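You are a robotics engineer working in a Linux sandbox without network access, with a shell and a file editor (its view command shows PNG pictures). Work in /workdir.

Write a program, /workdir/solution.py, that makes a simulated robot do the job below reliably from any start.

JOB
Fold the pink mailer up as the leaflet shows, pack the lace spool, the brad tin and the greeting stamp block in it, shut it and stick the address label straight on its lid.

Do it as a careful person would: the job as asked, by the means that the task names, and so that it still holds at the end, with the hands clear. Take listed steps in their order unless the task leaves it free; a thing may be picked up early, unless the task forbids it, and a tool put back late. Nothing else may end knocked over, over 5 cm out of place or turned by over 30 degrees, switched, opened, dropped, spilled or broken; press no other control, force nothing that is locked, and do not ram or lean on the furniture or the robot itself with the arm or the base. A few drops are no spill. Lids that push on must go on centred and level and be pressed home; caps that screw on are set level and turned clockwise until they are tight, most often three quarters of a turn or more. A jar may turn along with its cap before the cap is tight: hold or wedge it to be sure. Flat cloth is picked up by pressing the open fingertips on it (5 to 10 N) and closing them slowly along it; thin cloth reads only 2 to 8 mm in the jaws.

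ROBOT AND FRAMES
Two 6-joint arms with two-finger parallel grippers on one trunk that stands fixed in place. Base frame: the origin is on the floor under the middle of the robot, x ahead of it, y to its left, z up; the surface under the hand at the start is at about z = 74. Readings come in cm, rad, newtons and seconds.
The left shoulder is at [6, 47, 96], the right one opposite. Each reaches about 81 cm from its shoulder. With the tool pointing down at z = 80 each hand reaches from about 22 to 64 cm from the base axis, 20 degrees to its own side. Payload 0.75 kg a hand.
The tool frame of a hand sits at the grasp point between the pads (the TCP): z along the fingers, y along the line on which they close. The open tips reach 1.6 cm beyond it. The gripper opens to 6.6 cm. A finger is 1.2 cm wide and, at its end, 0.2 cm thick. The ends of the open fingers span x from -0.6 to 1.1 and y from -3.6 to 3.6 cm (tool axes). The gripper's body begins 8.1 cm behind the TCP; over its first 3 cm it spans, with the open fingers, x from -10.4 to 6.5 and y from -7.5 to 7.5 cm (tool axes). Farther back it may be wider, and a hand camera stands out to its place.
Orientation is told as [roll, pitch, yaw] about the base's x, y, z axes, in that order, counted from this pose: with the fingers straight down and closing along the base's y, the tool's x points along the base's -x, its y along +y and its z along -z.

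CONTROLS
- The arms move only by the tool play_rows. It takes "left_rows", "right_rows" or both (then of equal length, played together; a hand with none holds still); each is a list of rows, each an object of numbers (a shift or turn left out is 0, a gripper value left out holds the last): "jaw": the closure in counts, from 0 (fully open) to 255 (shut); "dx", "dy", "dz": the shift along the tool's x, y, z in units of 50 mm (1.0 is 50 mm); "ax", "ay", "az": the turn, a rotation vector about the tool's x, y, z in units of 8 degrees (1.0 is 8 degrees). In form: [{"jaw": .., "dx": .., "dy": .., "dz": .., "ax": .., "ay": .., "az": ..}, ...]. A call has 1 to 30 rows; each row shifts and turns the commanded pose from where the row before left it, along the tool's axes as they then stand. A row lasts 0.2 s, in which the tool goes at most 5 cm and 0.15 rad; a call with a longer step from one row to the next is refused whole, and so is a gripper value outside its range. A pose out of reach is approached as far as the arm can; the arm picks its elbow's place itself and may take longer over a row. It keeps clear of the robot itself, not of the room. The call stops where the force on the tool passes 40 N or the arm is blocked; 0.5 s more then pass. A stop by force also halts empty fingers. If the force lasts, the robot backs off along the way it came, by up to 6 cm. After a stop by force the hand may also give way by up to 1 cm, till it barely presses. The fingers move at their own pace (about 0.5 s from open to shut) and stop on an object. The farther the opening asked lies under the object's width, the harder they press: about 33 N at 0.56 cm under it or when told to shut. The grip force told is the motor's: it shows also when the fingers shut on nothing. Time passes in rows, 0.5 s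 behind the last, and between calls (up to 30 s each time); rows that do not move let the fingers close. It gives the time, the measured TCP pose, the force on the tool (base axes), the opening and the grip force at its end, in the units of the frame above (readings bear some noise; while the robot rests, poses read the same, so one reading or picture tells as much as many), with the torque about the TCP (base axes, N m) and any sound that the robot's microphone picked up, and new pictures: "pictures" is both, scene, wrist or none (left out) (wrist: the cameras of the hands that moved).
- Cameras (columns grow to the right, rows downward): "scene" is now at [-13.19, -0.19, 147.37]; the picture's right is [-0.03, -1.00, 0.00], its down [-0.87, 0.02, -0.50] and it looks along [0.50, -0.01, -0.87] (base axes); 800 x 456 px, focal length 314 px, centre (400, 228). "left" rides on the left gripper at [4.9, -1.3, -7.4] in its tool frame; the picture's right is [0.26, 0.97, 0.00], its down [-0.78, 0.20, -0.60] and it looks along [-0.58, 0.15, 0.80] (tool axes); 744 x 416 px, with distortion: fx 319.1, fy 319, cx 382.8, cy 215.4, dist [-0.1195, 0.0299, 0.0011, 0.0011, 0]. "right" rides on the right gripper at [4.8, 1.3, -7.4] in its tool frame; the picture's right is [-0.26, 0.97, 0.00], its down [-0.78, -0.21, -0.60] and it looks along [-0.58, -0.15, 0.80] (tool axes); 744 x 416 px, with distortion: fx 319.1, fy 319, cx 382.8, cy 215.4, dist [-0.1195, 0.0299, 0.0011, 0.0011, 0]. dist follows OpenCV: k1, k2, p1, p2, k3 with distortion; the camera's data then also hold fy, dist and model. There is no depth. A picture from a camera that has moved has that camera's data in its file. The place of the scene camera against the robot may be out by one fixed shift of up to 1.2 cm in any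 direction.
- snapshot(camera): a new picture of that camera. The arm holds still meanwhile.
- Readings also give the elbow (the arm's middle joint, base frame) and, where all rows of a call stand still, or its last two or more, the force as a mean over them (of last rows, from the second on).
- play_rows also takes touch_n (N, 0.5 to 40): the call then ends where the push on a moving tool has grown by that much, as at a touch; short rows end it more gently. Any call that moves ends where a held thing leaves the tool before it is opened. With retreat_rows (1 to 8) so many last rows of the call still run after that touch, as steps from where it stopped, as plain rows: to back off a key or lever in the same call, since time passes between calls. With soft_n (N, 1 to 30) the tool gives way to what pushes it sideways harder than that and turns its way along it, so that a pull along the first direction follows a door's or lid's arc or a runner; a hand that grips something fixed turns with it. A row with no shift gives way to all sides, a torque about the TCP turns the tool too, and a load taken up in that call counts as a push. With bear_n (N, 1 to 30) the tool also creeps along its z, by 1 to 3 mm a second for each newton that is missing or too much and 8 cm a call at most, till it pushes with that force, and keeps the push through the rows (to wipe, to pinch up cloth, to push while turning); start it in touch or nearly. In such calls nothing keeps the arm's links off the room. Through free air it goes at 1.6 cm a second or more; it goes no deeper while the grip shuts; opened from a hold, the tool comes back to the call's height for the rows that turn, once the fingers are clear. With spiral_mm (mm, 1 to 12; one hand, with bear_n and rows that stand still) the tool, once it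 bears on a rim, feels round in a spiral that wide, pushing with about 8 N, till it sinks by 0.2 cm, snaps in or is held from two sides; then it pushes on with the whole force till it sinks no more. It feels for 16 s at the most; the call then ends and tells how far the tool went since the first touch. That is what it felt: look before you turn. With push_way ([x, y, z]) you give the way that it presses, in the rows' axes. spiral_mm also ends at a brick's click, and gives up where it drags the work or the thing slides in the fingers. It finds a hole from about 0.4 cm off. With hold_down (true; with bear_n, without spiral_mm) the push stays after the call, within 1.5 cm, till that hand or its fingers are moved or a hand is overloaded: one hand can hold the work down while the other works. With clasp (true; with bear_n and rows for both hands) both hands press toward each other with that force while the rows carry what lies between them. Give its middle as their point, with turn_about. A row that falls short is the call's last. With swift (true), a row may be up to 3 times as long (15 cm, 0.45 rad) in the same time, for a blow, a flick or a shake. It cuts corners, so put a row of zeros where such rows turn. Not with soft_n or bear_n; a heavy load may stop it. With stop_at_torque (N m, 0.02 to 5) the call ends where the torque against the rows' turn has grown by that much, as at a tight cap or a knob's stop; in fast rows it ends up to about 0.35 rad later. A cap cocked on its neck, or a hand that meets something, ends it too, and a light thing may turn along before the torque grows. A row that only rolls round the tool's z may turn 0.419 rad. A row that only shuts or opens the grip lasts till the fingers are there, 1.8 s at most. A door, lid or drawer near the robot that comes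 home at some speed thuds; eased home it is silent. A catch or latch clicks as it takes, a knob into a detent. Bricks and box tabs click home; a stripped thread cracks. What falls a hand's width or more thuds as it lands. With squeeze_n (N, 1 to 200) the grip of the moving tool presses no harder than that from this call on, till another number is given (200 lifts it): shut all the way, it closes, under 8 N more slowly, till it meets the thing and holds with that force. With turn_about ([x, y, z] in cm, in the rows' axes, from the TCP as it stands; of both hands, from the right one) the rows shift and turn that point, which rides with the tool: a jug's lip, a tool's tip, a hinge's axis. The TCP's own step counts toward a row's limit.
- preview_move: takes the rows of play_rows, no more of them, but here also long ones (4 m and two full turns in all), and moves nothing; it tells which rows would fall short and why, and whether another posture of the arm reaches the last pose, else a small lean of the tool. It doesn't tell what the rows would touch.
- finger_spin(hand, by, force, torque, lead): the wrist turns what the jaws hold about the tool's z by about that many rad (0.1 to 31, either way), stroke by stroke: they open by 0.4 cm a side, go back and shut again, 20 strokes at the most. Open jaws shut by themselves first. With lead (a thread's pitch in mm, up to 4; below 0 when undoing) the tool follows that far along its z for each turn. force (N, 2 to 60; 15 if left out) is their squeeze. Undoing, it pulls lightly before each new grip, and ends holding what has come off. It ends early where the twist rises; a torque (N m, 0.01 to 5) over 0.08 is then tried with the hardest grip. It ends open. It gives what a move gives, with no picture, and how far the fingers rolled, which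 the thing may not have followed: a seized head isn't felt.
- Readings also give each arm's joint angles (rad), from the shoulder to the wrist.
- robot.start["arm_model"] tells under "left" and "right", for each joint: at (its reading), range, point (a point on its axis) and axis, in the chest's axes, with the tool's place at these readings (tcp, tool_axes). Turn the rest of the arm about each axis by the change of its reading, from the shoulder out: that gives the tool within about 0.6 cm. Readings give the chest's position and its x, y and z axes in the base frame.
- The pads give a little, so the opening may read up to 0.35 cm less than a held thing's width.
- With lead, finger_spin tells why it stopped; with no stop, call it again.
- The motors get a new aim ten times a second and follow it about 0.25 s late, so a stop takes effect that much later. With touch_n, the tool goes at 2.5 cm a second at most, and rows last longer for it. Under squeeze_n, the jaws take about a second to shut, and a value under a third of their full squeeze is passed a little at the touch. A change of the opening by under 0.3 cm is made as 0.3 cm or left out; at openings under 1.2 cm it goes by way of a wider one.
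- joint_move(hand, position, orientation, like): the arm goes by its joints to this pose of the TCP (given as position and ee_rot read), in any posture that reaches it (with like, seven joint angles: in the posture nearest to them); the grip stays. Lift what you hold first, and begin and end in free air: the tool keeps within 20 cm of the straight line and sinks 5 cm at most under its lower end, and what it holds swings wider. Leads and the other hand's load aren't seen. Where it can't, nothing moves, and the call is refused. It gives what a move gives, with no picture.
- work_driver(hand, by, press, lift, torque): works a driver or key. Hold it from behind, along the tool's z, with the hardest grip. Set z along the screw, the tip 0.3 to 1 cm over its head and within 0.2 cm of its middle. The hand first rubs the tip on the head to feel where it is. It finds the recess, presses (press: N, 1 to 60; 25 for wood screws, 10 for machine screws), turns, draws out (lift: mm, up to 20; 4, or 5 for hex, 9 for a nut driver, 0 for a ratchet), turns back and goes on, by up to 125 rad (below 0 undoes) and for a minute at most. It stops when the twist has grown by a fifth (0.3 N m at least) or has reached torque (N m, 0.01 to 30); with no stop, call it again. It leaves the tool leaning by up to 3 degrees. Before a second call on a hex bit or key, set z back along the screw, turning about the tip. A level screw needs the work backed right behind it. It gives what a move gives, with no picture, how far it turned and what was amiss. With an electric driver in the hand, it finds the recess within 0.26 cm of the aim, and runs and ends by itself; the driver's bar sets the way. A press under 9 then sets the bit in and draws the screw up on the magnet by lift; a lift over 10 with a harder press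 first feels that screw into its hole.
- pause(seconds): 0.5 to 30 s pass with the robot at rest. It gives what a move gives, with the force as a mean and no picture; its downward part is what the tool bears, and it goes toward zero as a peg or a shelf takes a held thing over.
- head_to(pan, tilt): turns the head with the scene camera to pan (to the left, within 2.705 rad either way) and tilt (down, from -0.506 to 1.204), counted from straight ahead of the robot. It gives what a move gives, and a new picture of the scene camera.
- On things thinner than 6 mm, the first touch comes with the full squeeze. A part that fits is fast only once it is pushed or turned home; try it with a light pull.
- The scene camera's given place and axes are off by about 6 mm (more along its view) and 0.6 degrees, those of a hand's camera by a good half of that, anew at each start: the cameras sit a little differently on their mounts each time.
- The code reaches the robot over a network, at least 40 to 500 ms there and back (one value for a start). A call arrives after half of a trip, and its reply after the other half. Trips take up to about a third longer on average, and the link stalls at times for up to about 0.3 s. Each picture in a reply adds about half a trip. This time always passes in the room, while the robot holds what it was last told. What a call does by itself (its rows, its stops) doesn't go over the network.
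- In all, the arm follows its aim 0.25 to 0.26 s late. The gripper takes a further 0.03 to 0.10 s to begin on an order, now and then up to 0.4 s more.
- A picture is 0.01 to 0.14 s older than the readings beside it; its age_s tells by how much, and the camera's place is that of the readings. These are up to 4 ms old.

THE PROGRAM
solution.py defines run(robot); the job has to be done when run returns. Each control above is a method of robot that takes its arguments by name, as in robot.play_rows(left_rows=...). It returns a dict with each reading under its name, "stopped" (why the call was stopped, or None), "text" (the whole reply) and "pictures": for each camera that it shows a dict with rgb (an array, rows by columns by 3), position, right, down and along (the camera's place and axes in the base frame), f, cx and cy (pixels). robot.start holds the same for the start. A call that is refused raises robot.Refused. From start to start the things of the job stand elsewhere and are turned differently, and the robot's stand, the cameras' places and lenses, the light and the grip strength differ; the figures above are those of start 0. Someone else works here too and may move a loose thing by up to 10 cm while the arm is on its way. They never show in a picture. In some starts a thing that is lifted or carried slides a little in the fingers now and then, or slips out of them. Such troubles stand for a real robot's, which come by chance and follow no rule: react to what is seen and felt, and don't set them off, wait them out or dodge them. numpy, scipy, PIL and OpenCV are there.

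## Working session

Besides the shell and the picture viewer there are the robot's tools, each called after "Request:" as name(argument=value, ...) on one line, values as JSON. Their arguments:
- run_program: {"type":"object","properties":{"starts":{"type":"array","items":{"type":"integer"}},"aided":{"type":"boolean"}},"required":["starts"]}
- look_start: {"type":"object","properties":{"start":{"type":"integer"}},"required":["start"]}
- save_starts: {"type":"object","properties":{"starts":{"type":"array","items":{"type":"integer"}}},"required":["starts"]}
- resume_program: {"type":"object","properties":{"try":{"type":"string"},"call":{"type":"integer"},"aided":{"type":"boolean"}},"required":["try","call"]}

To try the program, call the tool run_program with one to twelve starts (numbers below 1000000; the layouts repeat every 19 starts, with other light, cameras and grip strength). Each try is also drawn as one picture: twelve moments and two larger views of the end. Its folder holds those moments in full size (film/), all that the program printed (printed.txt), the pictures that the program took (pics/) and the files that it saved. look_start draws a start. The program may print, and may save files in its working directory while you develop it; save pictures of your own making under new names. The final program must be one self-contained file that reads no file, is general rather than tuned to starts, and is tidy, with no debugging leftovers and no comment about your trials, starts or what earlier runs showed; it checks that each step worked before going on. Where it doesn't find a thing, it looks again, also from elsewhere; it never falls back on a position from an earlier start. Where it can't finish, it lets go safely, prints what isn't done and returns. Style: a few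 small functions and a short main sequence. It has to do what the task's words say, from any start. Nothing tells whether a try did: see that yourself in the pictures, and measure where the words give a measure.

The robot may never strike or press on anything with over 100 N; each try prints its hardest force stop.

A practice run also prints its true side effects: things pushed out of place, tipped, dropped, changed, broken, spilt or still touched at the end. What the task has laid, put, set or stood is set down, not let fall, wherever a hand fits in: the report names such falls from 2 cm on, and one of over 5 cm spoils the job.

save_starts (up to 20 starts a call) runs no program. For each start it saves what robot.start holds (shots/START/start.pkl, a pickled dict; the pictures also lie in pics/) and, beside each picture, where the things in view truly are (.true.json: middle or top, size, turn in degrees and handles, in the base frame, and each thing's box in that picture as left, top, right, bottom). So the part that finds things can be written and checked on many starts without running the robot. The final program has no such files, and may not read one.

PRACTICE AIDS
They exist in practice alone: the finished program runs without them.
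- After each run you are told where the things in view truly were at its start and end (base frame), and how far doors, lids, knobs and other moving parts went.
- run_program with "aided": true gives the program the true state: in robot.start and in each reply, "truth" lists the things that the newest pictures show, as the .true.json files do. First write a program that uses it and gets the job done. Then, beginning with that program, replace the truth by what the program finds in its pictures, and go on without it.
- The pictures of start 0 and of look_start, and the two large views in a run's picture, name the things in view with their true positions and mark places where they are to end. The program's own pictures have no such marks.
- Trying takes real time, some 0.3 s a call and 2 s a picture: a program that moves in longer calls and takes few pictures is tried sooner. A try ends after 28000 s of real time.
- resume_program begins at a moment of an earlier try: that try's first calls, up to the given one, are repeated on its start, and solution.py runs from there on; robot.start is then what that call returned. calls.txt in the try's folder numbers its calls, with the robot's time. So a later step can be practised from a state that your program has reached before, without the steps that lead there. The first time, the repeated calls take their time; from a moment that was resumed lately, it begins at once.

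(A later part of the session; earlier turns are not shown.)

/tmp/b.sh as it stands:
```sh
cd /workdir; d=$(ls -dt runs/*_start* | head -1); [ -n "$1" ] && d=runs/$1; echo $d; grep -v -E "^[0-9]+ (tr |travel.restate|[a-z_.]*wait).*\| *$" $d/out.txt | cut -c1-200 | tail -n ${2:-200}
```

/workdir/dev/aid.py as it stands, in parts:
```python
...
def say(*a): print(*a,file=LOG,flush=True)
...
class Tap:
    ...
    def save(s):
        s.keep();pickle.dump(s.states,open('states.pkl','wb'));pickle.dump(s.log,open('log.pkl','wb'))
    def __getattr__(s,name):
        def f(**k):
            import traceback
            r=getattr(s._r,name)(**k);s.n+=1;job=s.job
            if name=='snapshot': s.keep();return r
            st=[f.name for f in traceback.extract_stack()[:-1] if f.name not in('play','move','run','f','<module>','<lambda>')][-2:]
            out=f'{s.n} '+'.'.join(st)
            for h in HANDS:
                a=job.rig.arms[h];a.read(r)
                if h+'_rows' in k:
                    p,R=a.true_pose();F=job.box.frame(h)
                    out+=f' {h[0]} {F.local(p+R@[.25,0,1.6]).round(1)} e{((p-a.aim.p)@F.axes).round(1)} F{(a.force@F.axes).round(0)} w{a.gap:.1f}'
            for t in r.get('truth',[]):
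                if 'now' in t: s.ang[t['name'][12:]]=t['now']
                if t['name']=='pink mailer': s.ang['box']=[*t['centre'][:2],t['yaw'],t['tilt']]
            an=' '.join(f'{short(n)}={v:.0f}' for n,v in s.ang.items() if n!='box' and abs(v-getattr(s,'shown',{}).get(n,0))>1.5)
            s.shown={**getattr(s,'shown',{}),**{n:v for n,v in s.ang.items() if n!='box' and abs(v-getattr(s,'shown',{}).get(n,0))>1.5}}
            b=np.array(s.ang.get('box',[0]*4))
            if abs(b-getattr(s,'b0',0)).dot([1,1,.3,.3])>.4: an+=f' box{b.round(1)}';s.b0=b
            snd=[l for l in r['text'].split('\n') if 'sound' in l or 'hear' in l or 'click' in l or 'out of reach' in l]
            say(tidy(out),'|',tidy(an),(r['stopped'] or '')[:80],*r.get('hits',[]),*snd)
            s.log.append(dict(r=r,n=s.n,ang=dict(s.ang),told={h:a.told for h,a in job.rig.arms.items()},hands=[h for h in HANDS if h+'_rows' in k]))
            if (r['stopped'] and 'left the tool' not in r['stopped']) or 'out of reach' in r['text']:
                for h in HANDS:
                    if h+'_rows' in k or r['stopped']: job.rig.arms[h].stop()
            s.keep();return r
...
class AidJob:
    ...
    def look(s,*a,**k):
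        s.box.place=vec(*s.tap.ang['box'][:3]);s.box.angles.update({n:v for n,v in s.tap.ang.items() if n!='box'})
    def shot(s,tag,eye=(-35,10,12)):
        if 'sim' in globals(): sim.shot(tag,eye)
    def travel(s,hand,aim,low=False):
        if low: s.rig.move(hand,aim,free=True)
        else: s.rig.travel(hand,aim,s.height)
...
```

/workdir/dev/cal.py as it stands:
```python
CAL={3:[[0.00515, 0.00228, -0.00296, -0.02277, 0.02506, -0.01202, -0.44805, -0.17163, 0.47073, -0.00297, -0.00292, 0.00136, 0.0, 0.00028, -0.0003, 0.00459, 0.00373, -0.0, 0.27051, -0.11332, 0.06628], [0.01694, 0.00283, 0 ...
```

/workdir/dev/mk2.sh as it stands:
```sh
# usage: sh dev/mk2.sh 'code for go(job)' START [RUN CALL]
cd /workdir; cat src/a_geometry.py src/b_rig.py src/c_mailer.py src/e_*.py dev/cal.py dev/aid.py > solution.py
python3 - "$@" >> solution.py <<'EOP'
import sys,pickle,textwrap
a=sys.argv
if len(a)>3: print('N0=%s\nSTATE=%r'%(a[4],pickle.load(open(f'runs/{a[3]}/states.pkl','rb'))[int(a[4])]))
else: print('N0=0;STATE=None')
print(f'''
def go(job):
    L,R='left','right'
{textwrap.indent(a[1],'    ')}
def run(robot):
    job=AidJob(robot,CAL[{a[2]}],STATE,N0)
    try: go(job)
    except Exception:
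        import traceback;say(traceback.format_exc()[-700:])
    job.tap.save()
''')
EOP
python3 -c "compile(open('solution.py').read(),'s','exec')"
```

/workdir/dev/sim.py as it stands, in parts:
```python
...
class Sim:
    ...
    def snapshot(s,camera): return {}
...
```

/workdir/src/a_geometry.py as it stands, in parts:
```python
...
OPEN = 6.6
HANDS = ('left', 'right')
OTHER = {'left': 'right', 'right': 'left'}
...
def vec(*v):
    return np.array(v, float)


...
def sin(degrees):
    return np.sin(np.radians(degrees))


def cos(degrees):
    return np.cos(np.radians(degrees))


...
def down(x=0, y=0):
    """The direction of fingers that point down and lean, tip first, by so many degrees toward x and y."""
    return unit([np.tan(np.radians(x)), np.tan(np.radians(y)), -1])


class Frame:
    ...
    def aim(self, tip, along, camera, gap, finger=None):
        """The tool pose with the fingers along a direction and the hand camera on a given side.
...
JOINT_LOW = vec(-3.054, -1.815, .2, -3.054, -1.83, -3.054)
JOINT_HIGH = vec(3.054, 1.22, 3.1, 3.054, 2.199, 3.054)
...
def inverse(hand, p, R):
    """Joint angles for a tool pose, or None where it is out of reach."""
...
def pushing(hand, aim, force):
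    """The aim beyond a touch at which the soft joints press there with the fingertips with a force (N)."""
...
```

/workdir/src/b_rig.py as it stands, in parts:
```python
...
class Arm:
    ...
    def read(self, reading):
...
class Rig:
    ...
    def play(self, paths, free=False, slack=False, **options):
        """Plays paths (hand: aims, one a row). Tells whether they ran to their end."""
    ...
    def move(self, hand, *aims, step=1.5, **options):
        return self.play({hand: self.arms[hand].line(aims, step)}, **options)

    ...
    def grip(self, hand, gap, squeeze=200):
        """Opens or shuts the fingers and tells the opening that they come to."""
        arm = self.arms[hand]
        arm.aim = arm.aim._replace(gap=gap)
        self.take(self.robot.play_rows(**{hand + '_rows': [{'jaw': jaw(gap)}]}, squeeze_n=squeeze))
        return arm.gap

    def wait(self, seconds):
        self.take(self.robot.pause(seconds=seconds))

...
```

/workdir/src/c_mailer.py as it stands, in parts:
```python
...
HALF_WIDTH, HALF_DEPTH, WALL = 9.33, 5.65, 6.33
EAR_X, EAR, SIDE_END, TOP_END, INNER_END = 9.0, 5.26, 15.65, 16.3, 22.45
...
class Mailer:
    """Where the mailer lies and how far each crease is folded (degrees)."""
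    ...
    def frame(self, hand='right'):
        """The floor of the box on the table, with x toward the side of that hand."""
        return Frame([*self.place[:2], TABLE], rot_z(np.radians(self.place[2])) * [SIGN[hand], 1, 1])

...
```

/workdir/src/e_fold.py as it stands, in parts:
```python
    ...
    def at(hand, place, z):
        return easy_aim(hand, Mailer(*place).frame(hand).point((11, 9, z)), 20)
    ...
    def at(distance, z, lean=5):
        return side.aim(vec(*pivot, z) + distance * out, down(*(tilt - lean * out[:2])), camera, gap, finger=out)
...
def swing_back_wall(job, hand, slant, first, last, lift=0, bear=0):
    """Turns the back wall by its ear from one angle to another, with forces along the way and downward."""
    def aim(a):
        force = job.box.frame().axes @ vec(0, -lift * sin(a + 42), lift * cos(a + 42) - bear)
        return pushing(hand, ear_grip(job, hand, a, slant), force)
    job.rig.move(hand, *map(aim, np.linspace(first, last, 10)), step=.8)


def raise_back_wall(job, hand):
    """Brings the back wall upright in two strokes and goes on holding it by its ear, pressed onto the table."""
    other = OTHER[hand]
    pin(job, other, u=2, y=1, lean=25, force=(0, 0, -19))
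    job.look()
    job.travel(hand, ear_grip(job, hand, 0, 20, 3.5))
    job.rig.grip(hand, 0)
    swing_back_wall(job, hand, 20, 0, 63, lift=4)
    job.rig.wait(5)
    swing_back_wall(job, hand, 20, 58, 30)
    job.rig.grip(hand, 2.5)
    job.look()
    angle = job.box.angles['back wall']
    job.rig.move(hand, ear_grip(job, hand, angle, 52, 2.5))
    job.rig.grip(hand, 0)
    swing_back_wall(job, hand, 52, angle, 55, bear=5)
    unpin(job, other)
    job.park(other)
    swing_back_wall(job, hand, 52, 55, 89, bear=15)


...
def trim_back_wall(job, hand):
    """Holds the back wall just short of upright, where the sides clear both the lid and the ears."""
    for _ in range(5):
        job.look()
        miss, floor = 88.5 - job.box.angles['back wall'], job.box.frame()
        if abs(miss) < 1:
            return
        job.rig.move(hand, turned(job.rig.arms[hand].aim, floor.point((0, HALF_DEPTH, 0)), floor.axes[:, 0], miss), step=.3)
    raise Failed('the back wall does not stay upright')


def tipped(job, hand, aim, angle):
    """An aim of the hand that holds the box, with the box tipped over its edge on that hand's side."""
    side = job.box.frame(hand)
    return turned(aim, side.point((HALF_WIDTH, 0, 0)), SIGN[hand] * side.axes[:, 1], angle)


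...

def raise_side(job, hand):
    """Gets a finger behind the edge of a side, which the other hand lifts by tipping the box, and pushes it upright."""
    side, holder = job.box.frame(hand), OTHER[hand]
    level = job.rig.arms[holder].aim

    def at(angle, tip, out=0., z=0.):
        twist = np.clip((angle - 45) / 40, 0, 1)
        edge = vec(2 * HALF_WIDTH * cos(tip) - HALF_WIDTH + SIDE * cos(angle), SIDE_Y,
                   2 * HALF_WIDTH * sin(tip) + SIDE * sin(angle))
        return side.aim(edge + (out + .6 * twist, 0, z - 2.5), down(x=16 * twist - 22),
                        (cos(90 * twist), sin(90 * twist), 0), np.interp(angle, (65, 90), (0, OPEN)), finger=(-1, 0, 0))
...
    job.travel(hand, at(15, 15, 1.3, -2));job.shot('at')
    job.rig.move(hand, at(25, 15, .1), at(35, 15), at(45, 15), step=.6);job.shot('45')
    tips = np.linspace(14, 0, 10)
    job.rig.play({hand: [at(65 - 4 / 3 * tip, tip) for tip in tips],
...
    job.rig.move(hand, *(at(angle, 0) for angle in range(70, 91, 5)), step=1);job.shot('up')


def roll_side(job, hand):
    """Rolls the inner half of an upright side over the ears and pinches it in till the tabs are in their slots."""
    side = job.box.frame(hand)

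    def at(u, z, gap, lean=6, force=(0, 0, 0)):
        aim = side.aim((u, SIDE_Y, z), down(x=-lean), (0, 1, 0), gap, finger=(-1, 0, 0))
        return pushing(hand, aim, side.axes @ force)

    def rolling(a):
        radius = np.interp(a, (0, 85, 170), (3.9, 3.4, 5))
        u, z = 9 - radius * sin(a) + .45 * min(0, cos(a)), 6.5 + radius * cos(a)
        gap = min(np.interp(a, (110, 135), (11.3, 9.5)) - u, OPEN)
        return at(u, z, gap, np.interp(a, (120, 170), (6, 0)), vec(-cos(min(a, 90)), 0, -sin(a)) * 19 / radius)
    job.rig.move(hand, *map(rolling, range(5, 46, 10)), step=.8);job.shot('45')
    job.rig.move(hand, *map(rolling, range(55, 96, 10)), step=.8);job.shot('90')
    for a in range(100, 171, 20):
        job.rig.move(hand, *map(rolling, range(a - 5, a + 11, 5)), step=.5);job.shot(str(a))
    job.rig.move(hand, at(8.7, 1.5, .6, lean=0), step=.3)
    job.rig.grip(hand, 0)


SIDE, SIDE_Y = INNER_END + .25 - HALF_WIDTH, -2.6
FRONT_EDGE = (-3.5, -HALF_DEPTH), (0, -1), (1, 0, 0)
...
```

```bash
cd /workdir && python3 - <<'E'
import pickle,numpy as np
from scipy.spatial.transform import Rotation as Ro
for run in('051','052'):
  for e in pickle.load(open(f'runs/{run}_start0/log.pkl','rb')):
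    if 96<=e['n']<=105:
      r=e['r'];R=Ro.from_euler('xyz',r['right_ee_rot']).as_matrix()@np.diag([-1.,1,-1]);T=e['told']['right'][1]
      print(e['n'],'pitch %.1f told %.1f'%(np.degrees(np.arcsin(R[0,2])),np.degrees(np.arcsin(T[0,2]))),np.round(np.degrees(r['right_ee_rot']),1),r['right_position'],np.round(e['told']['right'][0],2),r['right_ft_force'],r['right_moment'],[t['now'] for t in r['truth'] if t['name'].endswith('back wall')])
E
```

```text
96 pitch 3.6 told 4.7 [   0.7    3.6 -176.8] [42.45, -13.47, 80.6] [ 42.54 -13.24  81.64] [5.3, 3.7, 3.7] [0.0, 0.21, -0.02] [54.8]
97 pitch 3.8 told 4.7 [   0.7    3.8 -176.6] [42.41, -13.48, 80.61] [ 42.54 -13.24  81.64] [1.7, 0.8, 0.1] [-0.06, 0.08, 0.03] [55.0]
98 pitch 3.8 told 4.7 [   0.7    3.8 -176.6] [42.4, -13.48, 80.62] [ 42.54 -13.24  81.64] [2.2, 1.1, 1.3] [-0.06, 0.13, 0.03] [54.9]
99 pitch 37.6 told 36.3 [  -0.3   37.7 -177.1] [38.76, -13.2, 78.81] [ 38.34 -14.23  77.4 ] [-5.0, -1.8, 21.7] [0.09, 0.12, -0.15] [92.4]
100 pitch 36.6 told 35.9 [-21.2  36.1 171.7] [39.1, -14.35, 78.7] [ 38.8  -14.71  78.41] [-2.5, 0.3, 10.3] [-0.18, -0.31, -0.1] [92.0]
101 pitch 36.5 told 35.9 [-21.1  36.1 172. ] [39.1, -14.4, 78.68] [ 38.8  -14.71  78.41] [-0.6, -0.6, 9.1] [-0.05, -0.34, -0.04] [92.0]
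102 pitch 36.5 told 35.9 [-21.6  35.8 171.1] [39.13, -14.48, 78.67] [ 38.8  -14.71  78.41] [-0.9, -0.7, 8.2] [0.08, -0.28, 0.0] [92.0]
103 pitch 37.8 told 36.7 [ 1.00e-01  3.79e+01 -1.76e+02] [39.12, -13.17, 78.78] [ 38.65 -13.7   77.76] [-1.0, -2.5, 16.0] [0.11, -0.07, 0.22] []
104 pitch 38.0 told 36.7 [ -0.2  38.  178.9] [40.75, -15.18, 78.77] [ 38.65 -13.7   77.76] [1.0, -10.2, 21.4] [0.36, -0.31, -0.06] [92.4]
105 pitch 37.8 told 36.7 [  0.5  38.  175.1] [42.4, -17.49, 78.71] [ 38.65 -13.7   77.76] [-3.3, -3.8, 5.1] [0.26, 0.11, 0.02] [92.0]
100 pitch 33.6 told 33.6 [ 1.000e-01  3.370e+01 -1.761e+02] [39.07, -13.38, 79.07] [ 39.31 -13.28  79.52] [-1.2, -1.9, 6.8] [-0.11, -0.24, -0.05] [88.9]
101 pitch 32.7 told 32.0 [-18.6  32.7 174.4] [39.27, -14.47, 78.95] [ 39.04 -14.81  78.73] [-2.4, -1.0, 11.5] [-0.21, -0.32, -0.17] [89.0]
102 pitch 32.6 told 32.0 [-18.6  32.6 174.6] [39.28, -14.52, 78.93] [ 39.04 -14.81  78.73] [-0.4, 0.2, 8.7] [-0.1, -0.25, -0.01] [88.9]
103 pitch 32.6 told 32.0 [-19.1  32.3 173.6] [39.31, -14.59, 78.92] [ 39.04 -14.81  78.73] [-2.3, -2.5, 9.5] [0.05, -0.24, -0.03] [88.9]
104 pitch 33.7 told 32.7 [   0.7   33.8 -175.4] [39.17, -13.28, 78.8] [ 38.88 -13.73  78.08] [-3.3, -3.1, 15.6] [0.15, 0.09, 0.25] [92.4]
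105 pitch 33.8 told 32.7 [  0.2  33.8 179.1] [40.87, -15.25, 78.79] [ 38.88 -13.73  78.08] [3.7, -7.0, 17.4] [0.32, -0.12, -0.23] [92.4]
```

```bash
cd /workdir && python3 - <<'E'
s=open('src/e_fold.py').read()
s=s.replace("    swing_back_wall(job, hand, 52, 55, 89, bear=15)\n","    swing_back_wall(job, hand, 52, 55, 78, bear=12)\n    swing_back_wall(job, hand, 52, 79, 87, bear=4)\n")
old=s[s.index("    job.rig.move(hand, at(25, 15, .1)"):s.index("def roll_side")]
new='''    job.rig.move(hand, at(25, 15, .1), at(35, 15), at(42, 15), step=.6);job.shot('45')
    tips = np.linspace(14, 0, 10)
    job.rig.play({hand: [at(52 - 2 / 3 * tip, tip) for tip in tips],
                  holder: [tipped(job, holder, level, 1.07 * tip) for tip in tips]});job.shot('65')
    trim_back_wall(job, holder)
    job.rig.move(hand, *(at(angle, 0) for angle in range(55, 91, 5)), step=1);job.shot('up')


'''
s=s.replace(old,new).replace("miss, floor = 88.5 -","miss, floor = 88 -")
open('src/e_fold.py','w').write(s)
s=open('dev/aid.py').read()
if 'def bw' not in s: s=s.replace("    def shot(s","    def bw(s): say('   bw',s.tap.ang['back wall'])\n    def shot(s")
open('dev/aid.py','w').write(s)
E
cat > /tmp/x.txt <<'E'
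swing_back_wall(job, R, 52, 55, 78, bear=12);job.bw();swing_back_wall(job, R, 52, 79, 87, bear=4);job.bw()
trim_back_wall(job,R);job.bw()
raise_side(job,L);job.bw();roll_side(job,L);job.look()
job.tap.snapshot(camera='left')
job.rig.grip(L,3)
E
sh dev/mk2.sh "$(cat /tmp/x.txt)" 0 051_start0 98
```

```text
(no output)
```

Request:
resume_program(try="051_start0", call=98, aided=true)

```text
start 0: the program ran to its end; ended at 355 s after 18 calls; force stops 0; side effects: swap box right back ear is still touched; swap box left inner is still touched; picture: runs/053_start0/film.png
truly, at the start (base frame, cm): pink mailer middle [31.5, -7.0, 74.1], turned -54.0 degrees; lace spool middle [28.0, 34.5, 75.3], turned 88.0 degrees; pink mailer inside top [31.9, -6.8, 74.3], turned -54.0 degrees; brad tin middle [27.6, 25.1, 75.3], turned -92.0 degrees; greeting stamp block middle [32.8, 29.6, 75.3], turned -92.0 degrees; address label middle [39.6, 29.4, 82.0], turned -92.0 degrees; pink mailer back wall middle [38.6, -1.8, 74.1], turned to -0.0 degrees (shut 90.0, open 0.0); pink mailer left back ear middle [31.7, 7.4, 74.1], turned to 0.0 degrees (shut 90.0, open 0.0); pink mailer lid middle [45.6, 3.3, 74.1], turned to -0.0 degrees (shut 90.0, open 0.0); pink mailer left outer wall middle [24.1, 3.0, 74.1], turned to -0.0 degrees (shut 90.0, open 0.0); pink mailer right back ear middle [45.3, -11.1, 74.1], turned to 0.0 degrees (shut 90.0, open 0.0); pink mailer front wall middle [24.5, -12.2, 74.1], turned to 0.0 degrees (shut 90.0, open 0.0); pink mailer left lid wing middle [39.4, 11.8, 74.1], turned to 0.0 degrees (shut 90.0, open 0.0); pink mailer right outer wall middle [39.0, -17.1, 74.1], turned to -0.0 degrees (shut 90.0, open 0.0); pink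 mailer left wall top middle [22.1, 5.8, 74.1], turned to 0.0 degrees (shut 90.0, open 0.0); pink mailer right lid wing middle [51.9, -5.1, 74.1], turned to 0.0 degrees (shut 90.0, open 0.0)
truly, at the end (base frame, cm): pink mailer middle [36.8, -5.6, 74.1], turned -80.0 degrees; lace spool middle [28.0, 34.5, 75.3], turned 88.0 degrees; pink mailer inside top [37.2, -5.6, 74.3], turned -80.0 degrees; brad tin middle [27.6, 25.1, 75.3], turned -92.0 degrees; greeting stamp block middle [32.8, 29.6, 75.3], turned -92.0 degrees; address label middle [39.6, 29.4, 82.0], turned -92.0 degrees; pink mailer left outer wall middle [35.2, 3.6, 77.3], turned to 88.8 degrees (shut 90.0, open 0.0); pink mailer left inner wall middle [35.5, 2.2, 77.7], turned to 92.1 degrees (shut 90.0, open 0.0); pink mailer left wall top middle [35.3, 3.4, 80.6], turned to 72.1 degrees (shut 90.0, open 0.0); pink mailer right back ear middle [41.4, -13.7, 77.2], turned to 97.3 degrees (shut 90.0, open 0.0); pink mailer left back ear middle [38.5, 3.8, 77.2], turned to 89.5 degrees (shut 90.0, open 0.0); pink mailer right front ear middle [35.3, -15.2, 77.1], turned to 85.6 degrees (shut 90.0, open 0.0); pink mailer right outer wall middle [38.9, -18.0, 74.3], turned to 2.8 degrees (shut 90.0, open 0.0); pink mailer right lid wing middle [44.4, -15.0, 86.0], turned to 0.1 degrees (shut 90.0, open 0.0); pink mailer right wall top middle [39.5, -21.4, 74.5], turned to 0.0 degrees (shut 90.0, open 0.0); pink mailer back wall middle [42.4, -4.7, 77.3], turned to 88.7 degrees (shut 90.0, open 0.0)
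truly, parts that move: pink mailer back wall turns from 90 (shut) to 0 (open) degrees: -0 at the start, -0 to 88.7 on the way, 88.7 at the end; pink mailer left back ear turns from 90 (shut) to 0 (open) degrees: 0 at the start, 0 to 90.8 on the way, 89.5 at the end; pink mailer lid turns from 90 (shut) to 0 (open) degrees: -0 at the start, -0 to -0 on the way, -0 at the end; pink mailer left outer wall turns from 90 (shut) to 0 (open) degrees: -0 at the start, -0 to 90.4 on the way, 88.8 at the end; pink mailer right back ear turns from 90 (shut) to 0 (open) degrees: 0 at the start, 0 to 98 on the way, 97.3 at the end; pink mailer front wall turns from 90 (shut) to 0 (open) degrees: 0 at the start, 0 to 92.4 on the way, 91.2 at the end; pink mailer left lid wing turns from 90 (shut) to 0 (open) degrees: 0 at the start, 0 to 0.1 on the way, 0.1 at the end; pink mailer right outer wall turns from 90 (shut) to 0 (open) degrees: -0 at the start, -0 to 16 on the way, 2.8 at the end
```

```bash
sh /tmp/b.sh | cut -c1-200
```

```text
runs/053_start0
99 go.swing_back_wall r [9 3.2 4.5] e[-0.6 0.6 1.5] F[-2 0 10] w0.2 | bw=78 lbe=91 rbe=91 fw=92 lfe=87 rfe=86 box[37.2 -5 -87 0] 
   bw 77.7
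100 go.swing_back_wall r [8.9 2.7 4] e[-0.3 0.2 0.6] F[1 -2 12] w0.2 | bw=87 
   bw 87.0
101 go.trim_back_wall r [9 2.5 4] e[-0.2 0.2 0.6] F[0 -2 12] w0.2 |  
   bw 88.1
102 go.raise_side r [9.9 2.6 4] e[-0.2 0.4 0.7] F[-1 0 3] w0.2 | rbe=89 row=14 box[37.6 -5.2 -87 14] 
103 tr l [23.1 -2.6 3.6] e[0.2 0 -0.2] F[-1 1 1] w0.0 |  box[37.6 -5.2 -88 15] 
104 go.raise_side l [18.7 -2.3 11.5] e[0.1 0.3 0.2] F[1 1 -3] w0.0 | low=19 lwt=10 liw=9 box[37.7 -5.3 -88 16] 
105 go.raise_side l [17.8 -2.3 7.9] e[0.1 0.3 -0.1] F[5 -2 2] w0.0 r [9 2.8 4] e[-0.2 0.6 0.6] F[3 -1 7] w0.2 | low=45 rbe=91 row=3 box[37.6 -5 -86 0] 
106 go.raise_side l [13.3 -2.5 10.6] e[0 0.1 0.1] F[6 -2 0] w6.5 | low=82 rbe=97 lwt=8 liw=7 box[36.8 -5.6 -80 0] 
   bw 88.2
107 go.roll_side l [8.2 -3 9] e[-0.3 0.2 0.4] F[5 -3 4] w4.8 | low=90 lwt=37 liw=14 box[36.6 -5.7 -79 0] 
108 go.roll_side l [8.4 -3 5.4] e[-0.3 -0.3 0.2] F[1 -2 4] w6.0 | low=87 lwt=95 
109 go.roll_side l [8.2 -2.9 4.7] e[-0.3 -0.1 0.4] F[1 -2 5] w6.0 | lwt=93 liw=29 
110 go.roll_side l [7.5 -2.8 3.5] e[-0.4 -0.1 0.4] F[3 -3 3] w4.4 | lwt=98 liw=38 
111 go.roll_side l [7.6 -2.8 2.6] e[-0.4 -0.1 0.4] F[3 -3 2] w3.2 | low=89 liw=55 
112 go.roll_side l [7.8 -2.7 2.5] e[-0.8 -0.1 1] F[3 -3 8] w2.2 | lwt=96 liw=66 box[36.7 -5.7 -80 0] 
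113 go.roll_side l [8.2 -2.7 2.6] e[-0.7 -0.1 1.1] F[-7 3 4] w1.5 | lwt=76 liw=95 
114 roll_side.grip l [8.2 -2.7 2.6] e[-0.7 -0.1 1.1] F[-6 3 4] w1.5 |  
116 go.grip l [9 -0.7 2.6] e[-0.6 0 1.1] F[-1 1 1] w3.0 | bw=89 lwt=72 liw=92 
```

```bash
cd /workdir && cat > /tmp/k.py <<'E'
exec(open('/workdir/src/a_geometry.py').read());exec(open('/workdir/src/c_mailer.py').read())
JOINT_LOW[:]=-9;JOINT_HIGH[:]=9
for hand in HANDS:
  for cy,yaw in((-8,-87),(-8,-93),(-3,-87),(-3,-93)):
    F=Mailer(37.3,cy,yaw).frame(hand)
    for u,z in((23.5,4),(18,9),(9,1)):
      out=[]
      for lx,ly in ((0,18),(10,18),(15,18),(20,18),(20,25),(20,32)):
          a=F.aim((u,.7,z),down(x=-lx,y=ly),(0,1,0),0);q=inverse(hand,a.p,a.R)
          out.append('%4d,%3d,%4d'%tuple(np.degrees(q[3:])) if q is not None else 'none')
      print(hand[0],cy,yaw,u,' | '.join(out))
E
python3 /tmp/k.py
```

```text
l -8 -87 23.5  -25, 36,-104 |  -21, 23,-106 |  -16, 16,-112 |   -2, 10,-125 |  -65,  8, -60 | -100, 15, -21
l -8 -87 18  -20, 49,-107 |  -16, 36,-109 |  -12, 29,-111 |   -6, 23,-116 |  -30, 19, -92 |  -56, 21, -63
l -8 -87 9  -20, 53,-103 |  -18, 37,-101 |  -17, 30,-102 |  -14, 22,-103 |  -37, 21, -79 |  -59, 23, -56
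l -8 -93 23.5  -23, 34,-115 |  -13, 22,-124 |   -1, 17,-134 |   18, 13,-155 |  -22,  4,-111 | -112,  9, -19
l -8 -93 18  -19, 47,-116 |  -11, 35,-121 |   -5, 29,-126 |    3, 24,-134 |  -16, 17,-113 |  -49, 15, -78
l -8 -93 9  -19, 50,-110 |  -15, 36,-111 |  -11, 29,-114 |   -5, 22,-119 |  -29, 18, -94 |  -58, 18, -64
l -3 -87 23.5  -27, 31,-105 |  -21, 18,-111 |  -10, 11,-122 |   20,  6,-154 | -106,  4, -24 | -126, 14,   0
l -3 -87 18  -21, 44,-109 |  -15, 31,-112 |  -10, 25,-117 |   -1, 19,-126 |  -30, 14, -95 |  -66, 16, -57
l -3 -87 9  -22, 45,-102 |  -20, 30,-101 |  -18, 23,-103 |  -14, 16,-106 |  -47, 15, -71 |  -74, 19, -42
l -3 -93 23.5  -24, 29,-117 |   -9, 18,-132 |    7, 13,-149 |   36, 11,-178 |   67,  1, 152 | -150,  9,  12
l -3 -93 18  -19, 42,-119 |  -10, 30,-126 |   -2, 25,-134 |   10, 21,-146 |  -10, 13,-124 |  -58, 10, -73
l -3 -93 9  -21, 42,-110 |  -16, 29,-112 |  -11, 22,-117 |   -1, 16,-126 |  -36, 11, -89 |  -78, 14, -46
r -8 -87 23.5  -24, 19,-130 |   12, 12,-169 |   41, 12, 159 |   62, 16, 137 |  106, 11,  96 |  153, 16,  50
r -8 -87 18  -19, 32,-129 |   -1, 23,-147 |   13, 21,-162 |   31, 20, 179 |   35,  9, 177 |  166,  1,  48
r -8 -87 9  -27, 28,-110 |  -17, 16,-120 |   -1, 10,-136 |   38,  7,-176 | -151,  2,  16 | -143, 13,  10
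r -8 -93 23.5  -31, 20,-114 |   -3,  9,-144 |   39,  7, 171 |   75, 11, 133 |  141,  9,  70 |  179, 18,  36
r -8 -93 18  -22, 34,-117 |   -9, 23,-130 |    3, 18,-144 |   23, 16,-164 |    4,  6,-142 | -108,  6, -27
r -8 -93 9  -28, 31,-102 |  -25, 17,-104 |  -19, 10,-110 |   10,  4,-140 | -114,  6, -12 | -125, 16,   1
r -3 -87 23.5  -25, 23,-123 |    0, 14,-148 |   26, 11,-176 |   55, 13, 153 |  111,  6, 100 |  175, 12,  39
r -3 -87 18  -20, 36,-123 |   -6, 26,-135 |    5, 22,-147 |   21, 19,-163 |    9,  9,-150 |  -76,  4, -61
r -3 -87 9  -24, 34,-110 |  -17, 21,-115 |   -8, 15,-124 |   11, 10,-144 |  -60,  4, -70 | -113, 12, -14
r -3 -93 23.5  -30, 25,-109 |  -16, 12,-123 |    9,  7,-150 |   61,  7, 155 |  172,  5,  48 | -157, 15,  22
r -3 -93 18  -22, 38,-113 |  -13, 26,-120 |   -4, 21,-129 |   10, 16,-144 |  -22,  9,-109 |  -82, 10, -46
r -3 -93 9  -25, 37,-102 |  -23, 23,-102 |  -20, 16,-105 |  -10,  9,-115 |  -72,  9, -50 | -100, 16, -19
```

```bash
cd /workdir && python3 - <<'E'
s=open('src/e_fold.py').read()
old=s[s.index("def raise_side"):s.index("SIDE, SIDE_Y =")]
new='''def raise_side(job, hand):
    """Gets a finger behind the edge of a side, which the other hand lifts by tipping the box, and bends the side up."""
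    side, holder = job.box.frame(hand), OTHER[hand]
    level = job.rig.arms[holder].aim

    def at(angle, tip, out=0., z=0.):
        edge = vec(2 * HALF_WIDTH * cos(tip) - HALF_WIDTH + SIDE * cos(angle), 1,
                   2 * HALF_WIDTH * sin(tip) + SIDE * sin(angle))
        return side.aim(edge + (out, 0, z - 2.5), down(x=-22), (1, 0, 0), 0)
    job.rig.move(holder, *(tipped(job, holder, level, tip) for tip in (5, 10, 16)), step=.6)
    job.travel(hand, at(15, 15, 1.3, -2))
    job.rig.move(hand, at(25, 15, .1), at(35, 15), at(42, 15), step=.6)
    tips = np.linspace(14, 0, 10)
    job.rig.play({hand: [at(52 - 2 / 3 * tip, tip) for tip in tips],
                  holder: [tipped(job, holder, level, 1.07 * tip) for tip in tips]})
    job.rig.move(hand, *(at(angle, 0) for angle in range(55, 96, 5)), step=1)
    job.rig.move(hand, *(at(angle, 0) for angle in range(85, 40, -10)), at(45, 0, 2))


def roll_side(job, hand):
    """Pushes a side upright, rolls its inner half over the ears and pinches that in till the tabs are in their slots."""
    side = job.box.frame(hand)

    def at(u, z, gap, lean=4, force=(0, 0, 0)):
        aim = side.aim((u, -.5, z), down(x=-lean, y=10), (0, 1, 0), gap, finger=(-1, 0, 0))
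        return pushing(hand, aim, side.axes @ force)

    def rising(a, out=0.):
        return at(HALF_WIDTH + SIDE * cos(a) + .9 + out, SIDE * sin(a) - 2.8, OPEN, force=(-2, 0, 0))

    def rolling(a):
        radius = np.interp(a, (0, 85, 160), (3.9, 3.4, 5.5))
        u, z = 9 - radius * sin(a) + .45 * min(0, cos(a)), 6.4 + radius * cos(a)
        gap = min(np.interp(a, (110, 135), (11.3, 9.6)) - u, OPEN)
        return at(u, z, gap, np.interp(a, (120, 160), (4, 0)), vec(-cos(min(a, 90)), 0, -1.1 * sin(min(a, 90))) * 19 / radius)
    job.travel(hand, rising(36, 1.5))
    job.rig.move(hand, *map(rising, range(42, 91, 8)), step=1)
    job.rig.move(hand, *map(rolling, range(5, 96, 10)), step=.8)
    job.rig.move(hand, *map(rolling, range(100, 161, 5)), step=.5)
    job.rig.move(hand, at(8.3, 1.1, 1.4, lean=0), at(8.9, 1.1, 0, lean=0), step=.2)
    job.rig.grip(hand, 0)
    job.rig.wait(2)
    job.rig.grip(hand, 0, 10)
    job.rig.wait(2)


'''
s=s.replace(old,new).replace("SIDE, SIDE_Y = INNER_END + .25 - HALF_WIDTH, -2.6","SIDE = INNER_END + .25 - HALF_WIDTH")
open('src/e_fold.py','w').write(s)
s=open('dev/aid.py').read()
s=s.replace("w{a.gap:.1f}'","w{a.gap:.1f}'+(f'/{r[h+\"_finger_force\"]:.0f}' if r.get(h+'_finger_force',0)>3 and a.gap>.3 else '')")
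open('dev/aid.py','w').write(s)
E
cat > /tmp/x.txt <<'E'
raise_side(job,L);job.bw();trim_back_wall(job,R);roll_side(job,L);job.look()
job.tap.snapshot(camera='left')
job.rig.grip(L,1.4);job.rig.grip(L,3)
E
sh dev/mk2.sh "$(cat /tmp/x.txt)" 0 053_start0 101
```

```text
(no output)
```

Request:
resume_program(try="053_start0", call=101, aided=true)

```text
start 0: the program ran to its end; ended at 368 s after 18 calls; force stops 0; side effects: swap box right back ear is still touched; picture: runs/054_start0/film.png
truly, at the start (base frame, cm): pink mailer middle [31.5, -7.0, 74.1], turned -54.0 degrees; lace spool middle [28.0, 34.5, 75.3], turned 88.0 degrees; pink mailer inside top [31.9, -6.8, 74.3], turned -54.0 degrees; brad tin middle [27.6, 25.1, 75.3], turned -92.0 degrees; greeting stamp block middle [32.8, 29.6, 75.3], turned -92.0 degrees; address label middle [39.6, 29.4, 82.0], turned -92.0 degrees; pink mailer back wall middle [38.6, -1.8, 74.1], turned to -0.0 degrees (shut 90.0, open 0.0); pink mailer left back ear middle [31.7, 7.4, 74.1], turned to 0.0 degrees (shut 90.0, open 0.0); pink mailer lid middle [45.6, 3.3, 74.1], turned to -0.0 degrees (shut 90.0, open 0.0); pink mailer left outer wall middle [24.1, 3.0, 74.1], turned to -0.0 degrees (shut 90.0, open 0.0); pink mailer right back ear middle [45.3, -11.1, 74.1], turned to 0.0 degrees (shut 90.0, open 0.0); pink mailer front wall middle [24.5, -12.2, 74.1], turned to 0.0 degrees (shut 90.0, open 0.0); pink mailer left lid wing middle [39.4, 11.8, 74.1], turned to 0.0 degrees (shut 90.0, open 0.0); pink mailer right outer wall middle [39.0, -17.1, 74.1], turned to -0.0 degrees (shut 90.0, open 0.0); pink mailer left wall top middle [22.1, 5.8, 74.1], turned to 0.0 degrees (shut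 90.0, open 0.0); pink mailer right lid wing middle [51.9, -5.1, 74.1], turned to 0.0 degrees (shut 90.0, open 0.0)
truly, at the end (base frame, cm): pink mailer middle [37.8, -5.2, 74.1], turned -86.0 degrees; lace spool middle [28.0, 34.5, 75.3], turned 88.0 degrees; pink mailer inside top [38.2, -5.2, 74.3], turned -86.0 degrees; brad tin middle [27.6, 25.1, 75.3], turned -92.0 degrees; greeting stamp block middle [32.8, 29.6, 75.3], turned -92.0 degrees; address label middle [39.6, 29.4, 82.0], turned -92.0 degrees; pink mailer left outer wall middle [37.1, 4.1, 77.3], turned to 89.9 degrees (shut 90.0, open 0.0); pink mailer left inner wall middle [37.2, 3.4, 77.6], turned to 109.2 degrees (shut 90.0, open 0.0); pink mailer left front ear middle [34.0, 3.6, 77.1], turned to 89.5 degrees (shut 90.0, open 0.0); pink mailer right back ear middle [41.5, -13.9, 77.2], turned to 92.0 degrees (shut 90.0, open 0.0); pink mailer left wall top middle [37.1, 3.8, 80.6], turned to 69.4 degrees (shut 90.0, open 0.0); pink mailer left back ear middle [40.3, 4.0, 77.2], turned to 89.5 degrees (shut 90.0, open 0.0); pink mailer right front ear middle [35.3, -14.6, 77.1], turned to 85.6 degrees (shut 90.0, open 0.0); pink mailer right outer wall middle [38.6, -17.7, 74.3], turned to 2.8 degrees (shut 90.0, open 0.0); pink mailer right wall top middle [38.9, -21.1, 74.5], turned to 0.0 degrees (shut 90.0, open 0.0); pink mailer right lid wing middle [44.3, -15.3, 86.0], turned to 0.1 degrees (shut 90.0, open 0.0)
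truly, parts that move: pink mailer back wall turns from 90 (shut) to 0 (open) degrees: -0 at the start, -0 to 88.5 on the way, 88.5 at the end; pink mailer left back ear turns from 90 (shut) to 0 (open) degrees: 0 at the start, 0 to 90.8 on the way, 89.5 at the end; pink mailer lid turns from 90 (shut) to 0 (open) degrees: -0 at the start, -0 to -0 on the way, -0 at the end; pink mailer left outer wall turns from 90 (shut) to 0 (open) degrees: -0 at the start, -0 to 90.4 on the way, 89.9 at the end; pink mailer right back ear turns from 90 (shut) to 0 (open) degrees: 0 at the start, 0 to 92.7 on the way, 92 at the end; pink mailer front wall turns from 90 (shut) to 0 (open) degrees: 0 at the start, 0 to 92.4 on the way, 91.5 at the end; pink mailer left lid wing turns from 90 (shut) to 0 (open) degrees: 0 at the start, 0 to 0.1 on the way, 0.1 at the end; pink mailer right outer wall turns from 90 (shut) to 0 (open) degrees: -0 at the start, -0 to 15.7 on the way, 2.8 at the end
```

```bash
sh /tmp/b.sh | cut -c1-200
```

```text
runs/054_start0
102 go.raise_side r [9.9 2.6 4] e[-0.2 0.3 0.7] F[0 1 3] w0.2 | bw=88 lbe=91 rbe=89 fw=92 row=14 lfe=87 rfe=86 box[37.6 -5.2 -87 14] 
103 tr l [23.1 1 3.6] e[0.1 0 -0.2] F[-1 0 2] w0.0 |  box[37.6 -5.2 -88 15] 
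104 go.raise_side l [18.8 1.3 11.5] e[0.2 0.3 0.2] F[1 0 -3] w0.0 | low=16 lwt=11 liw=10 box[37.7 -5.3 -88 16] 
105 go.raise_side l [17.7 1.3 8.1] e[0.1 0.3 0] F[4 -3 2] w0.0 r [9 2.8 4] e[-0.2 0.5 0.6] F[3 -1 9] w0.2 | low=44 row=3 box[37.8 -4.9 -87 0] 
106 go.raise_side l [8.4 1.3 10.8] e[0.2 0.3 0] F[6 -3 0] w0.0 | low=90 
107 go.raise_side l [20.7 1.1 7.1] e[-0.1 0 0.2] F[-3 4 -1] w0.0 | low=44 rbe=90 lwt=1 liw=1 
   bw 88.4
109 go.roll_side l [13.1 -0.8 10.4] e[-0.1 0 0] F[3 -3 1] w6.6 | low=90 lwt=5 liw=4 lfe=90 
110 go.roll_side l [8.1 -0.9 5.4] e[-0.5 -0.2 0.3] F[3 -2 2] w6.0 | rbe=92 lwt=92 liw=16 box[37.5 -5.1 -85 0] 
111 go.roll_side l [7.9 -0.6 1.3] e[-0.5 0 0.6] F[5 -3 5] w2.9/7 | lwt=99 liw=61 
112 go.roll_side l [8.8 -0.3 1.4] e[-0.1 0.2 0.3] F[5 -3 0] w0.8/18 | lwt=69 liw=111 box[37.7 -5.2 -86 0] 
113 roll_side.grip l [8.8 -0.3 1.4] e[-0.1 0.2 0.3] F[5 -3 0] w0.8/18 |  
115 roll_side.grip l [8.8 -0.3 1.4] e[-0.1 0.2 0.3] F[6 -2 1] w0.8/18 |  
118 go.grip l [9.2 -0.1 1.4] e[0 0.3 0.3] F[-1 0 0] w1.4 | liw=109 
119 go.grip l [9.2 -0.2 1.4] e[0 0.2 0.3] F[3 -1 0] w3.0 |  
```

```bash
cd /workdir && python3 - <<'E'
import pickle,numpy as np
for e in pickle.load(open(f'runs/054_start0/log.pkl','rb')):
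    if e['n']>=111:
      r=e['r'];print(e['n'],[l for l in r['text'].split('\n') if not l.startswith(('left_','right_','chest','head','time'))],r['left_gripper_width'],r['left_finger_force'],' '.join(''.join(w[0] for w in t['name'][12:].split())+'=%.1f'%t['now'] for t in sorted(r.get('truth',[]),key=lambda t:t['name']) if 'now' in t and 'left' in t['name']))
E
ls runs/054_start0/pics; python3 -c "
from PIL import Image;import glob,numpy as np
im=np.array(Image.open(sorted(glob.glob('/workdir/runs/054_start0/pics/*left.png'))[-1]).convert('RGB'))/255.
Image.fromarray((im**.6*255).astype('uint8')).resize((1300,727),Image.LANCZOS).save('/workdir/v/a.png')"
```

```text
111 ["left joints allow a turn about the tool's z of: [1.047, -4.887]"] 2.86 6.9 lbe=90.1 lfe=89.7 liw=60.7 low=90.2 lwt=98.7
112 ["left joints allow a turn about the tool's z of: [1.047, -5.061]"] 0.84 17.6 lbe=89.6 lfe=89.6 liw=110.9 low=90.0 lwt=69.1
113 ["left joints allow a turn about the tool's z of: [1.047, -5.061]"] 0.84 17.6 lbe=89.6 lfe=89.6 liw=110.9 low=90.0 lwt=69.2
114 [] 0.84 17.0 lbe=89.6 lfe=89.6 liw=110.8 low=90.0 lwt=69.2
115 ["left joints allow a turn about the tool's z of: [1.047, -5.061]"] 0.84 17.7 lbe=89.6 lfe=89.6 liw=110.8 low=90.0 lwt=69.3
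116 [] 0.84 17.4 lbe=89.6 lfe=89.6 liw=110.7 low=90.0 lwt=69.4
118 ["left joints allow a turn about the tool's z of: [1.047, -5.061]"] 1.44 0.0 lbe=89.5 lfe=89.5 liw=109.3 low=89.9 lwt=69.4
119 ["left joints allow a turn about the tool's z of: [1.047, -5.061]"] 3.05 0.0 lbe=89.5 lfe=89.5 liw=109.3 low=89.9 lwt=69.4
155_left.json
155_left.png
```

View /workdir/v/a.png

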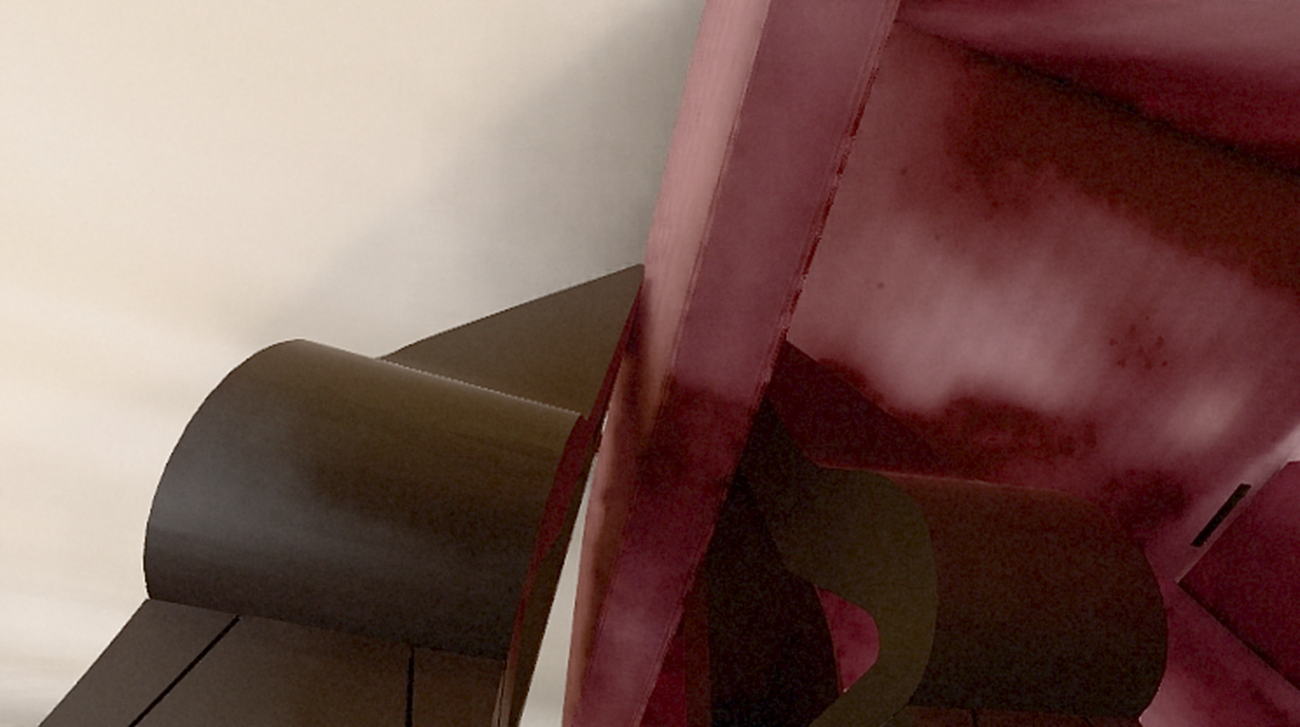

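```bash
cd /workdir && cat > /tmp/x.txt <<'E'
side=job.box.frame(L)
def at(z,gap,u=8.75): return side.aim((u,-1.5,z),down(y=5),(0,1,0),gap)
def p(t): say('   ',t,job.tap.ang['left wall top'],job.tap.ang['left inner wall'],job.tap.ang['left outer wall'])
job.rig.move(L,at(8,3,9.1),at(8,0));job.rig.move(L,at(6.9,0),step=.3);p(0)
for f in (8,16,24,31): job.rig.move(L,pushing(L,at(6.75,0),vec(0,0,-f)),step=.3);p(f)
job.rig.wait(3);p('w')
job.rig.move(L,at(7,0),at(9,0),step=.7);p('up')
E
sh dev/mk2.sh "$(cat /tmp/x.txt)" 0 054_start0 119
```

```text
(no output)
```

Request:
resume_program(try="054_start0", call=119, aided=true)

```text
start 0: the program ran to its end; ended at 384 s after 8 calls; force stops 0; side effects: swap box right back ear is still touched; picture: runs/055_start0/film.png
truly, at the start (base frame, cm): pink mailer middle [31.5, -7.0, 74.1], turned -54.0 degrees; lace spool middle [28.0, 34.5, 75.3], turned 88.0 degrees; pink mailer inside top [31.9, -6.8, 74.3], turned -54.0 degrees; brad tin middle [27.6, 25.1, 75.3], turned -92.0 degrees; greeting stamp block middle [32.8, 29.6, 75.3], turned -92.0 degrees; address label middle [39.6, 29.4, 82.0], turned -92.0 degrees; pink mailer back wall middle [38.6, -1.8, 74.1], turned to -0.0 degrees (shut 90.0, open 0.0); pink mailer left back ear middle [31.7, 7.4, 74.1], turned to 0.0 degrees (shut 90.0, open 0.0); pink mailer lid middle [45.6, 3.3, 74.1], turned to -0.0 degrees (shut 90.0, open 0.0); pink mailer left outer wall middle [24.1, 3.0, 74.1], turned to -0.0 degrees (shut 90.0, open 0.0); pink mailer right back ear middle [45.3, -11.1, 74.1], turned to 0.0 degrees (shut 90.0, open 0.0); pink mailer front wall middle [24.5, -12.2, 74.1], turned to 0.0 degrees (shut 90.0, open 0.0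); pink mailer left lid wing middle [39.4, 11.8, 74.1], turned to 0.0 degrees (shut 90.0, open 0.0); pink mailer right outer wall middle [39.0, -17.1, 74.1], turned to -0.0 degrees (shut 90.0, open 0.0); pink mailer left wall top middle [22.1, 5.8, 74.1], turned to 0.0 degrees (shut 90.0, open 0.0); pink mailer right lid wing middle [51.9, -5.1, 74.1], turned to 0.0 degrees (shut 90.0, open 0.0)
truly, at the end (base frame, cm): pink mailer middle [37.8, -5.2, 74.1], turned -86.0 degrees; lace spool middle [28.0, 34.5, 75.3], turned 88.0 degrees; pink mailer inside top [38.1, -5.2, 74.3], turned -86.0 degrees; brad tin middle [27.6, 25.1, 75.3], turned -92.0 degrees; greeting stamp block middle [32.8, 29.6, 75.3], turned -92.0 degrees; address label middle [39.6, 29.4, 82.0], turned -92.0 degrees; pink mailer right back ear middle [41.5, -13.8, 77.2], turned to 92.1 degrees (shut 90.0, open 0.0); pink mailer left wall top middle [37.1, 3.8, 80.6], turned to 69.5 degrees (shut 90.0, open 0.0); pink mailer right front ear middle [35.3, -14.6, 77.1], turned to 85.6 degrees (shut 90.0, open 0.0); pink mailer right outer wall middle [38.6, -17.7, 74.3], turned to 2.8 degrees (shut 90.0, open 0.0); pink mailer left inner wall middle [37.1, 3.4, 77.6], turned to 108.8 degrees (shut 90.0, open 0.0); pink mailer left outer wall middle [37.1, 4.1, 77.3], turned to 89.9 degrees (shut 90.0, open 0.0); pink mailer left front ear middle [34.0, 3.6, 77.1], turned to 89.5 degrees (shut 90.0, open 0.0); pink mailer left lid wing middle [42.7, 5.7, 86.0], turned to 0.1 degrees (shut 90.0, open 0.0); pink mailer right wall top middle [38.9, -21.1, 74.5], turned to 0.0 degrees (shut 90.0, open 0.0); pink mailer right lid wing middle [44.2, -15.3, 86.0], turned to 0.1 degrees (shut 90.0, open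 0.0)
truly, parts that move: pink mailer back wall turns from 90 (shut) to 0 (open) degrees: -0 at the start, -0 to 88.5 on the way, 88.5 at the end; pink mailer left back ear turns from 90 (shut) to 0 (open) degrees: 0 at the start, 0 to 90.8 on the way, 89.5 at the end; pink mailer lid turns from 90 (shut) to 0 (open) degrees: -0 at the start, -0 to -0 on the way, -0 at the end; pink mailer left outer wall turns from 90 (shut) to 0 (open) degrees: -0 at the start, -0 to 90.4 on the way, 89.9 at the end; pink mailer right back ear turns from 90 (shut) to 0 (open) degrees: 0 at the start, 0 to 92.7 on the way, 92.1 at the end; pink mailer front wall turns from 90 (shut) to 0 (open) degrees: 0 at the start, 0 to 92.4 on the way, 91.5 at the end; pink mailer left lid wing turns from 90 (shut) to 0 (open) degrees: 0 at the start, 0 to 0.1 on the way, 0.1 at the end; pink mailer right outer wall turns from 90 (shut) to 0 (open) degrees: -0 at the start, -0 to 15.7 on the way, 2.8 at the end
```

```bash
sh /tmp/b.sh | cut -c1-200
```

```text
runs/055_start0
120 _run_code.go l [8.7 -1.5 8.1] e[0 0 0.1] F[6 -3 1] w0.0 | bw=88 lbe=90 low=90 rbe=92 fw=92 row=3 lwt=69 liw=109 lfe=90 rfe=86 box[37.8 -5.2 -86 0] 
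121 _run_code.go l [8.7 -1.6 6.9] e[-0.1 -0.1 0] F[-1 0 2] w0.0 |  
    0 69.4 109.1 89.9
122 _run_code.go l [8.7 -1.6 6.7] e[-0.4 0.1 0.9] F[1 1 12] w0.0 |  
    8 69.5 109.0 89.9
123 _run_code.go l [8.7 -1.6 6.7] e[-0.9 0.4 1.9] F[-1 1 22] w0.0 |  
    16 69.5 108.9 89.9
124 _run_code.go l [8.7 -1.6 6.6] e[-1.3 0.7 2.9] F[1 0 26] w0.0 |  
    24 69.6 108.8 89.9
125 _run_code.go l [8.7 -1.6 6.6] e[-1.7 1 3.8] F[-2 2 34] w0.0 |  
    31 69.7 108.7 89.9
    w 69.7 108.7 89.9
127 _run_code.go l [8.5 -1.6 9.1] e[-0.3 -0.1 0.1] F[0 1 -3] w0.0 |  
    up 69.5 108.8 89.9
```

```bash
cd /workdir && cat > /tmp/x.txt <<'E'
side=job.box.frame(L)
def p(t): say('   ',t,job.tap.ang['left wall top'],job.tap.ang['left inner wall'],job.tap.ang['left outer wall'],job.rig.arms[L].gap)
def at(u,z,gap,f): return pushing(L,side.aim((u,-.5,z),down(y=10),(0,1,0),gap,finger=(-1,0,0)),side.axes@f)
job.rig.move(L,at(7.6,1.6,3,(0,0,0)))
for f in (2,5,8,12): job.rig.move(L,at(8.4,1.5,3,(f,0,-f)),step=.2);job.rig.wait(1);p(f)
job.rig.move(L,at(7.6,1.5,3,(0,0,0)));p('off')
job.rig.move(L,at(7.5,3,3,(0,0,0)));job.rig.grip(L,0,200);p('pinch')
for f in (12,22,30): job.rig.move(L,at(8.5,2.8,0,(0,0,-f)),step=.3);p(f)
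job.rig.grip(L,2);p('open')
job.rig.move(L,side.aim((9,-.5,3),down(y=10),(0,1,0),2),side.aim((9,-.5,9),down(y=10),(0,1,0),2))
job.rig.move(L,side.aim((6,-1.5,9),down(y=0),(0,1,0),6.6));job.tap.snapshot(camera='left')
E
sh dev/mk2.sh "$(cat /tmp/x.txt)" 0 054_start0 119
```

```text
(no output)
```

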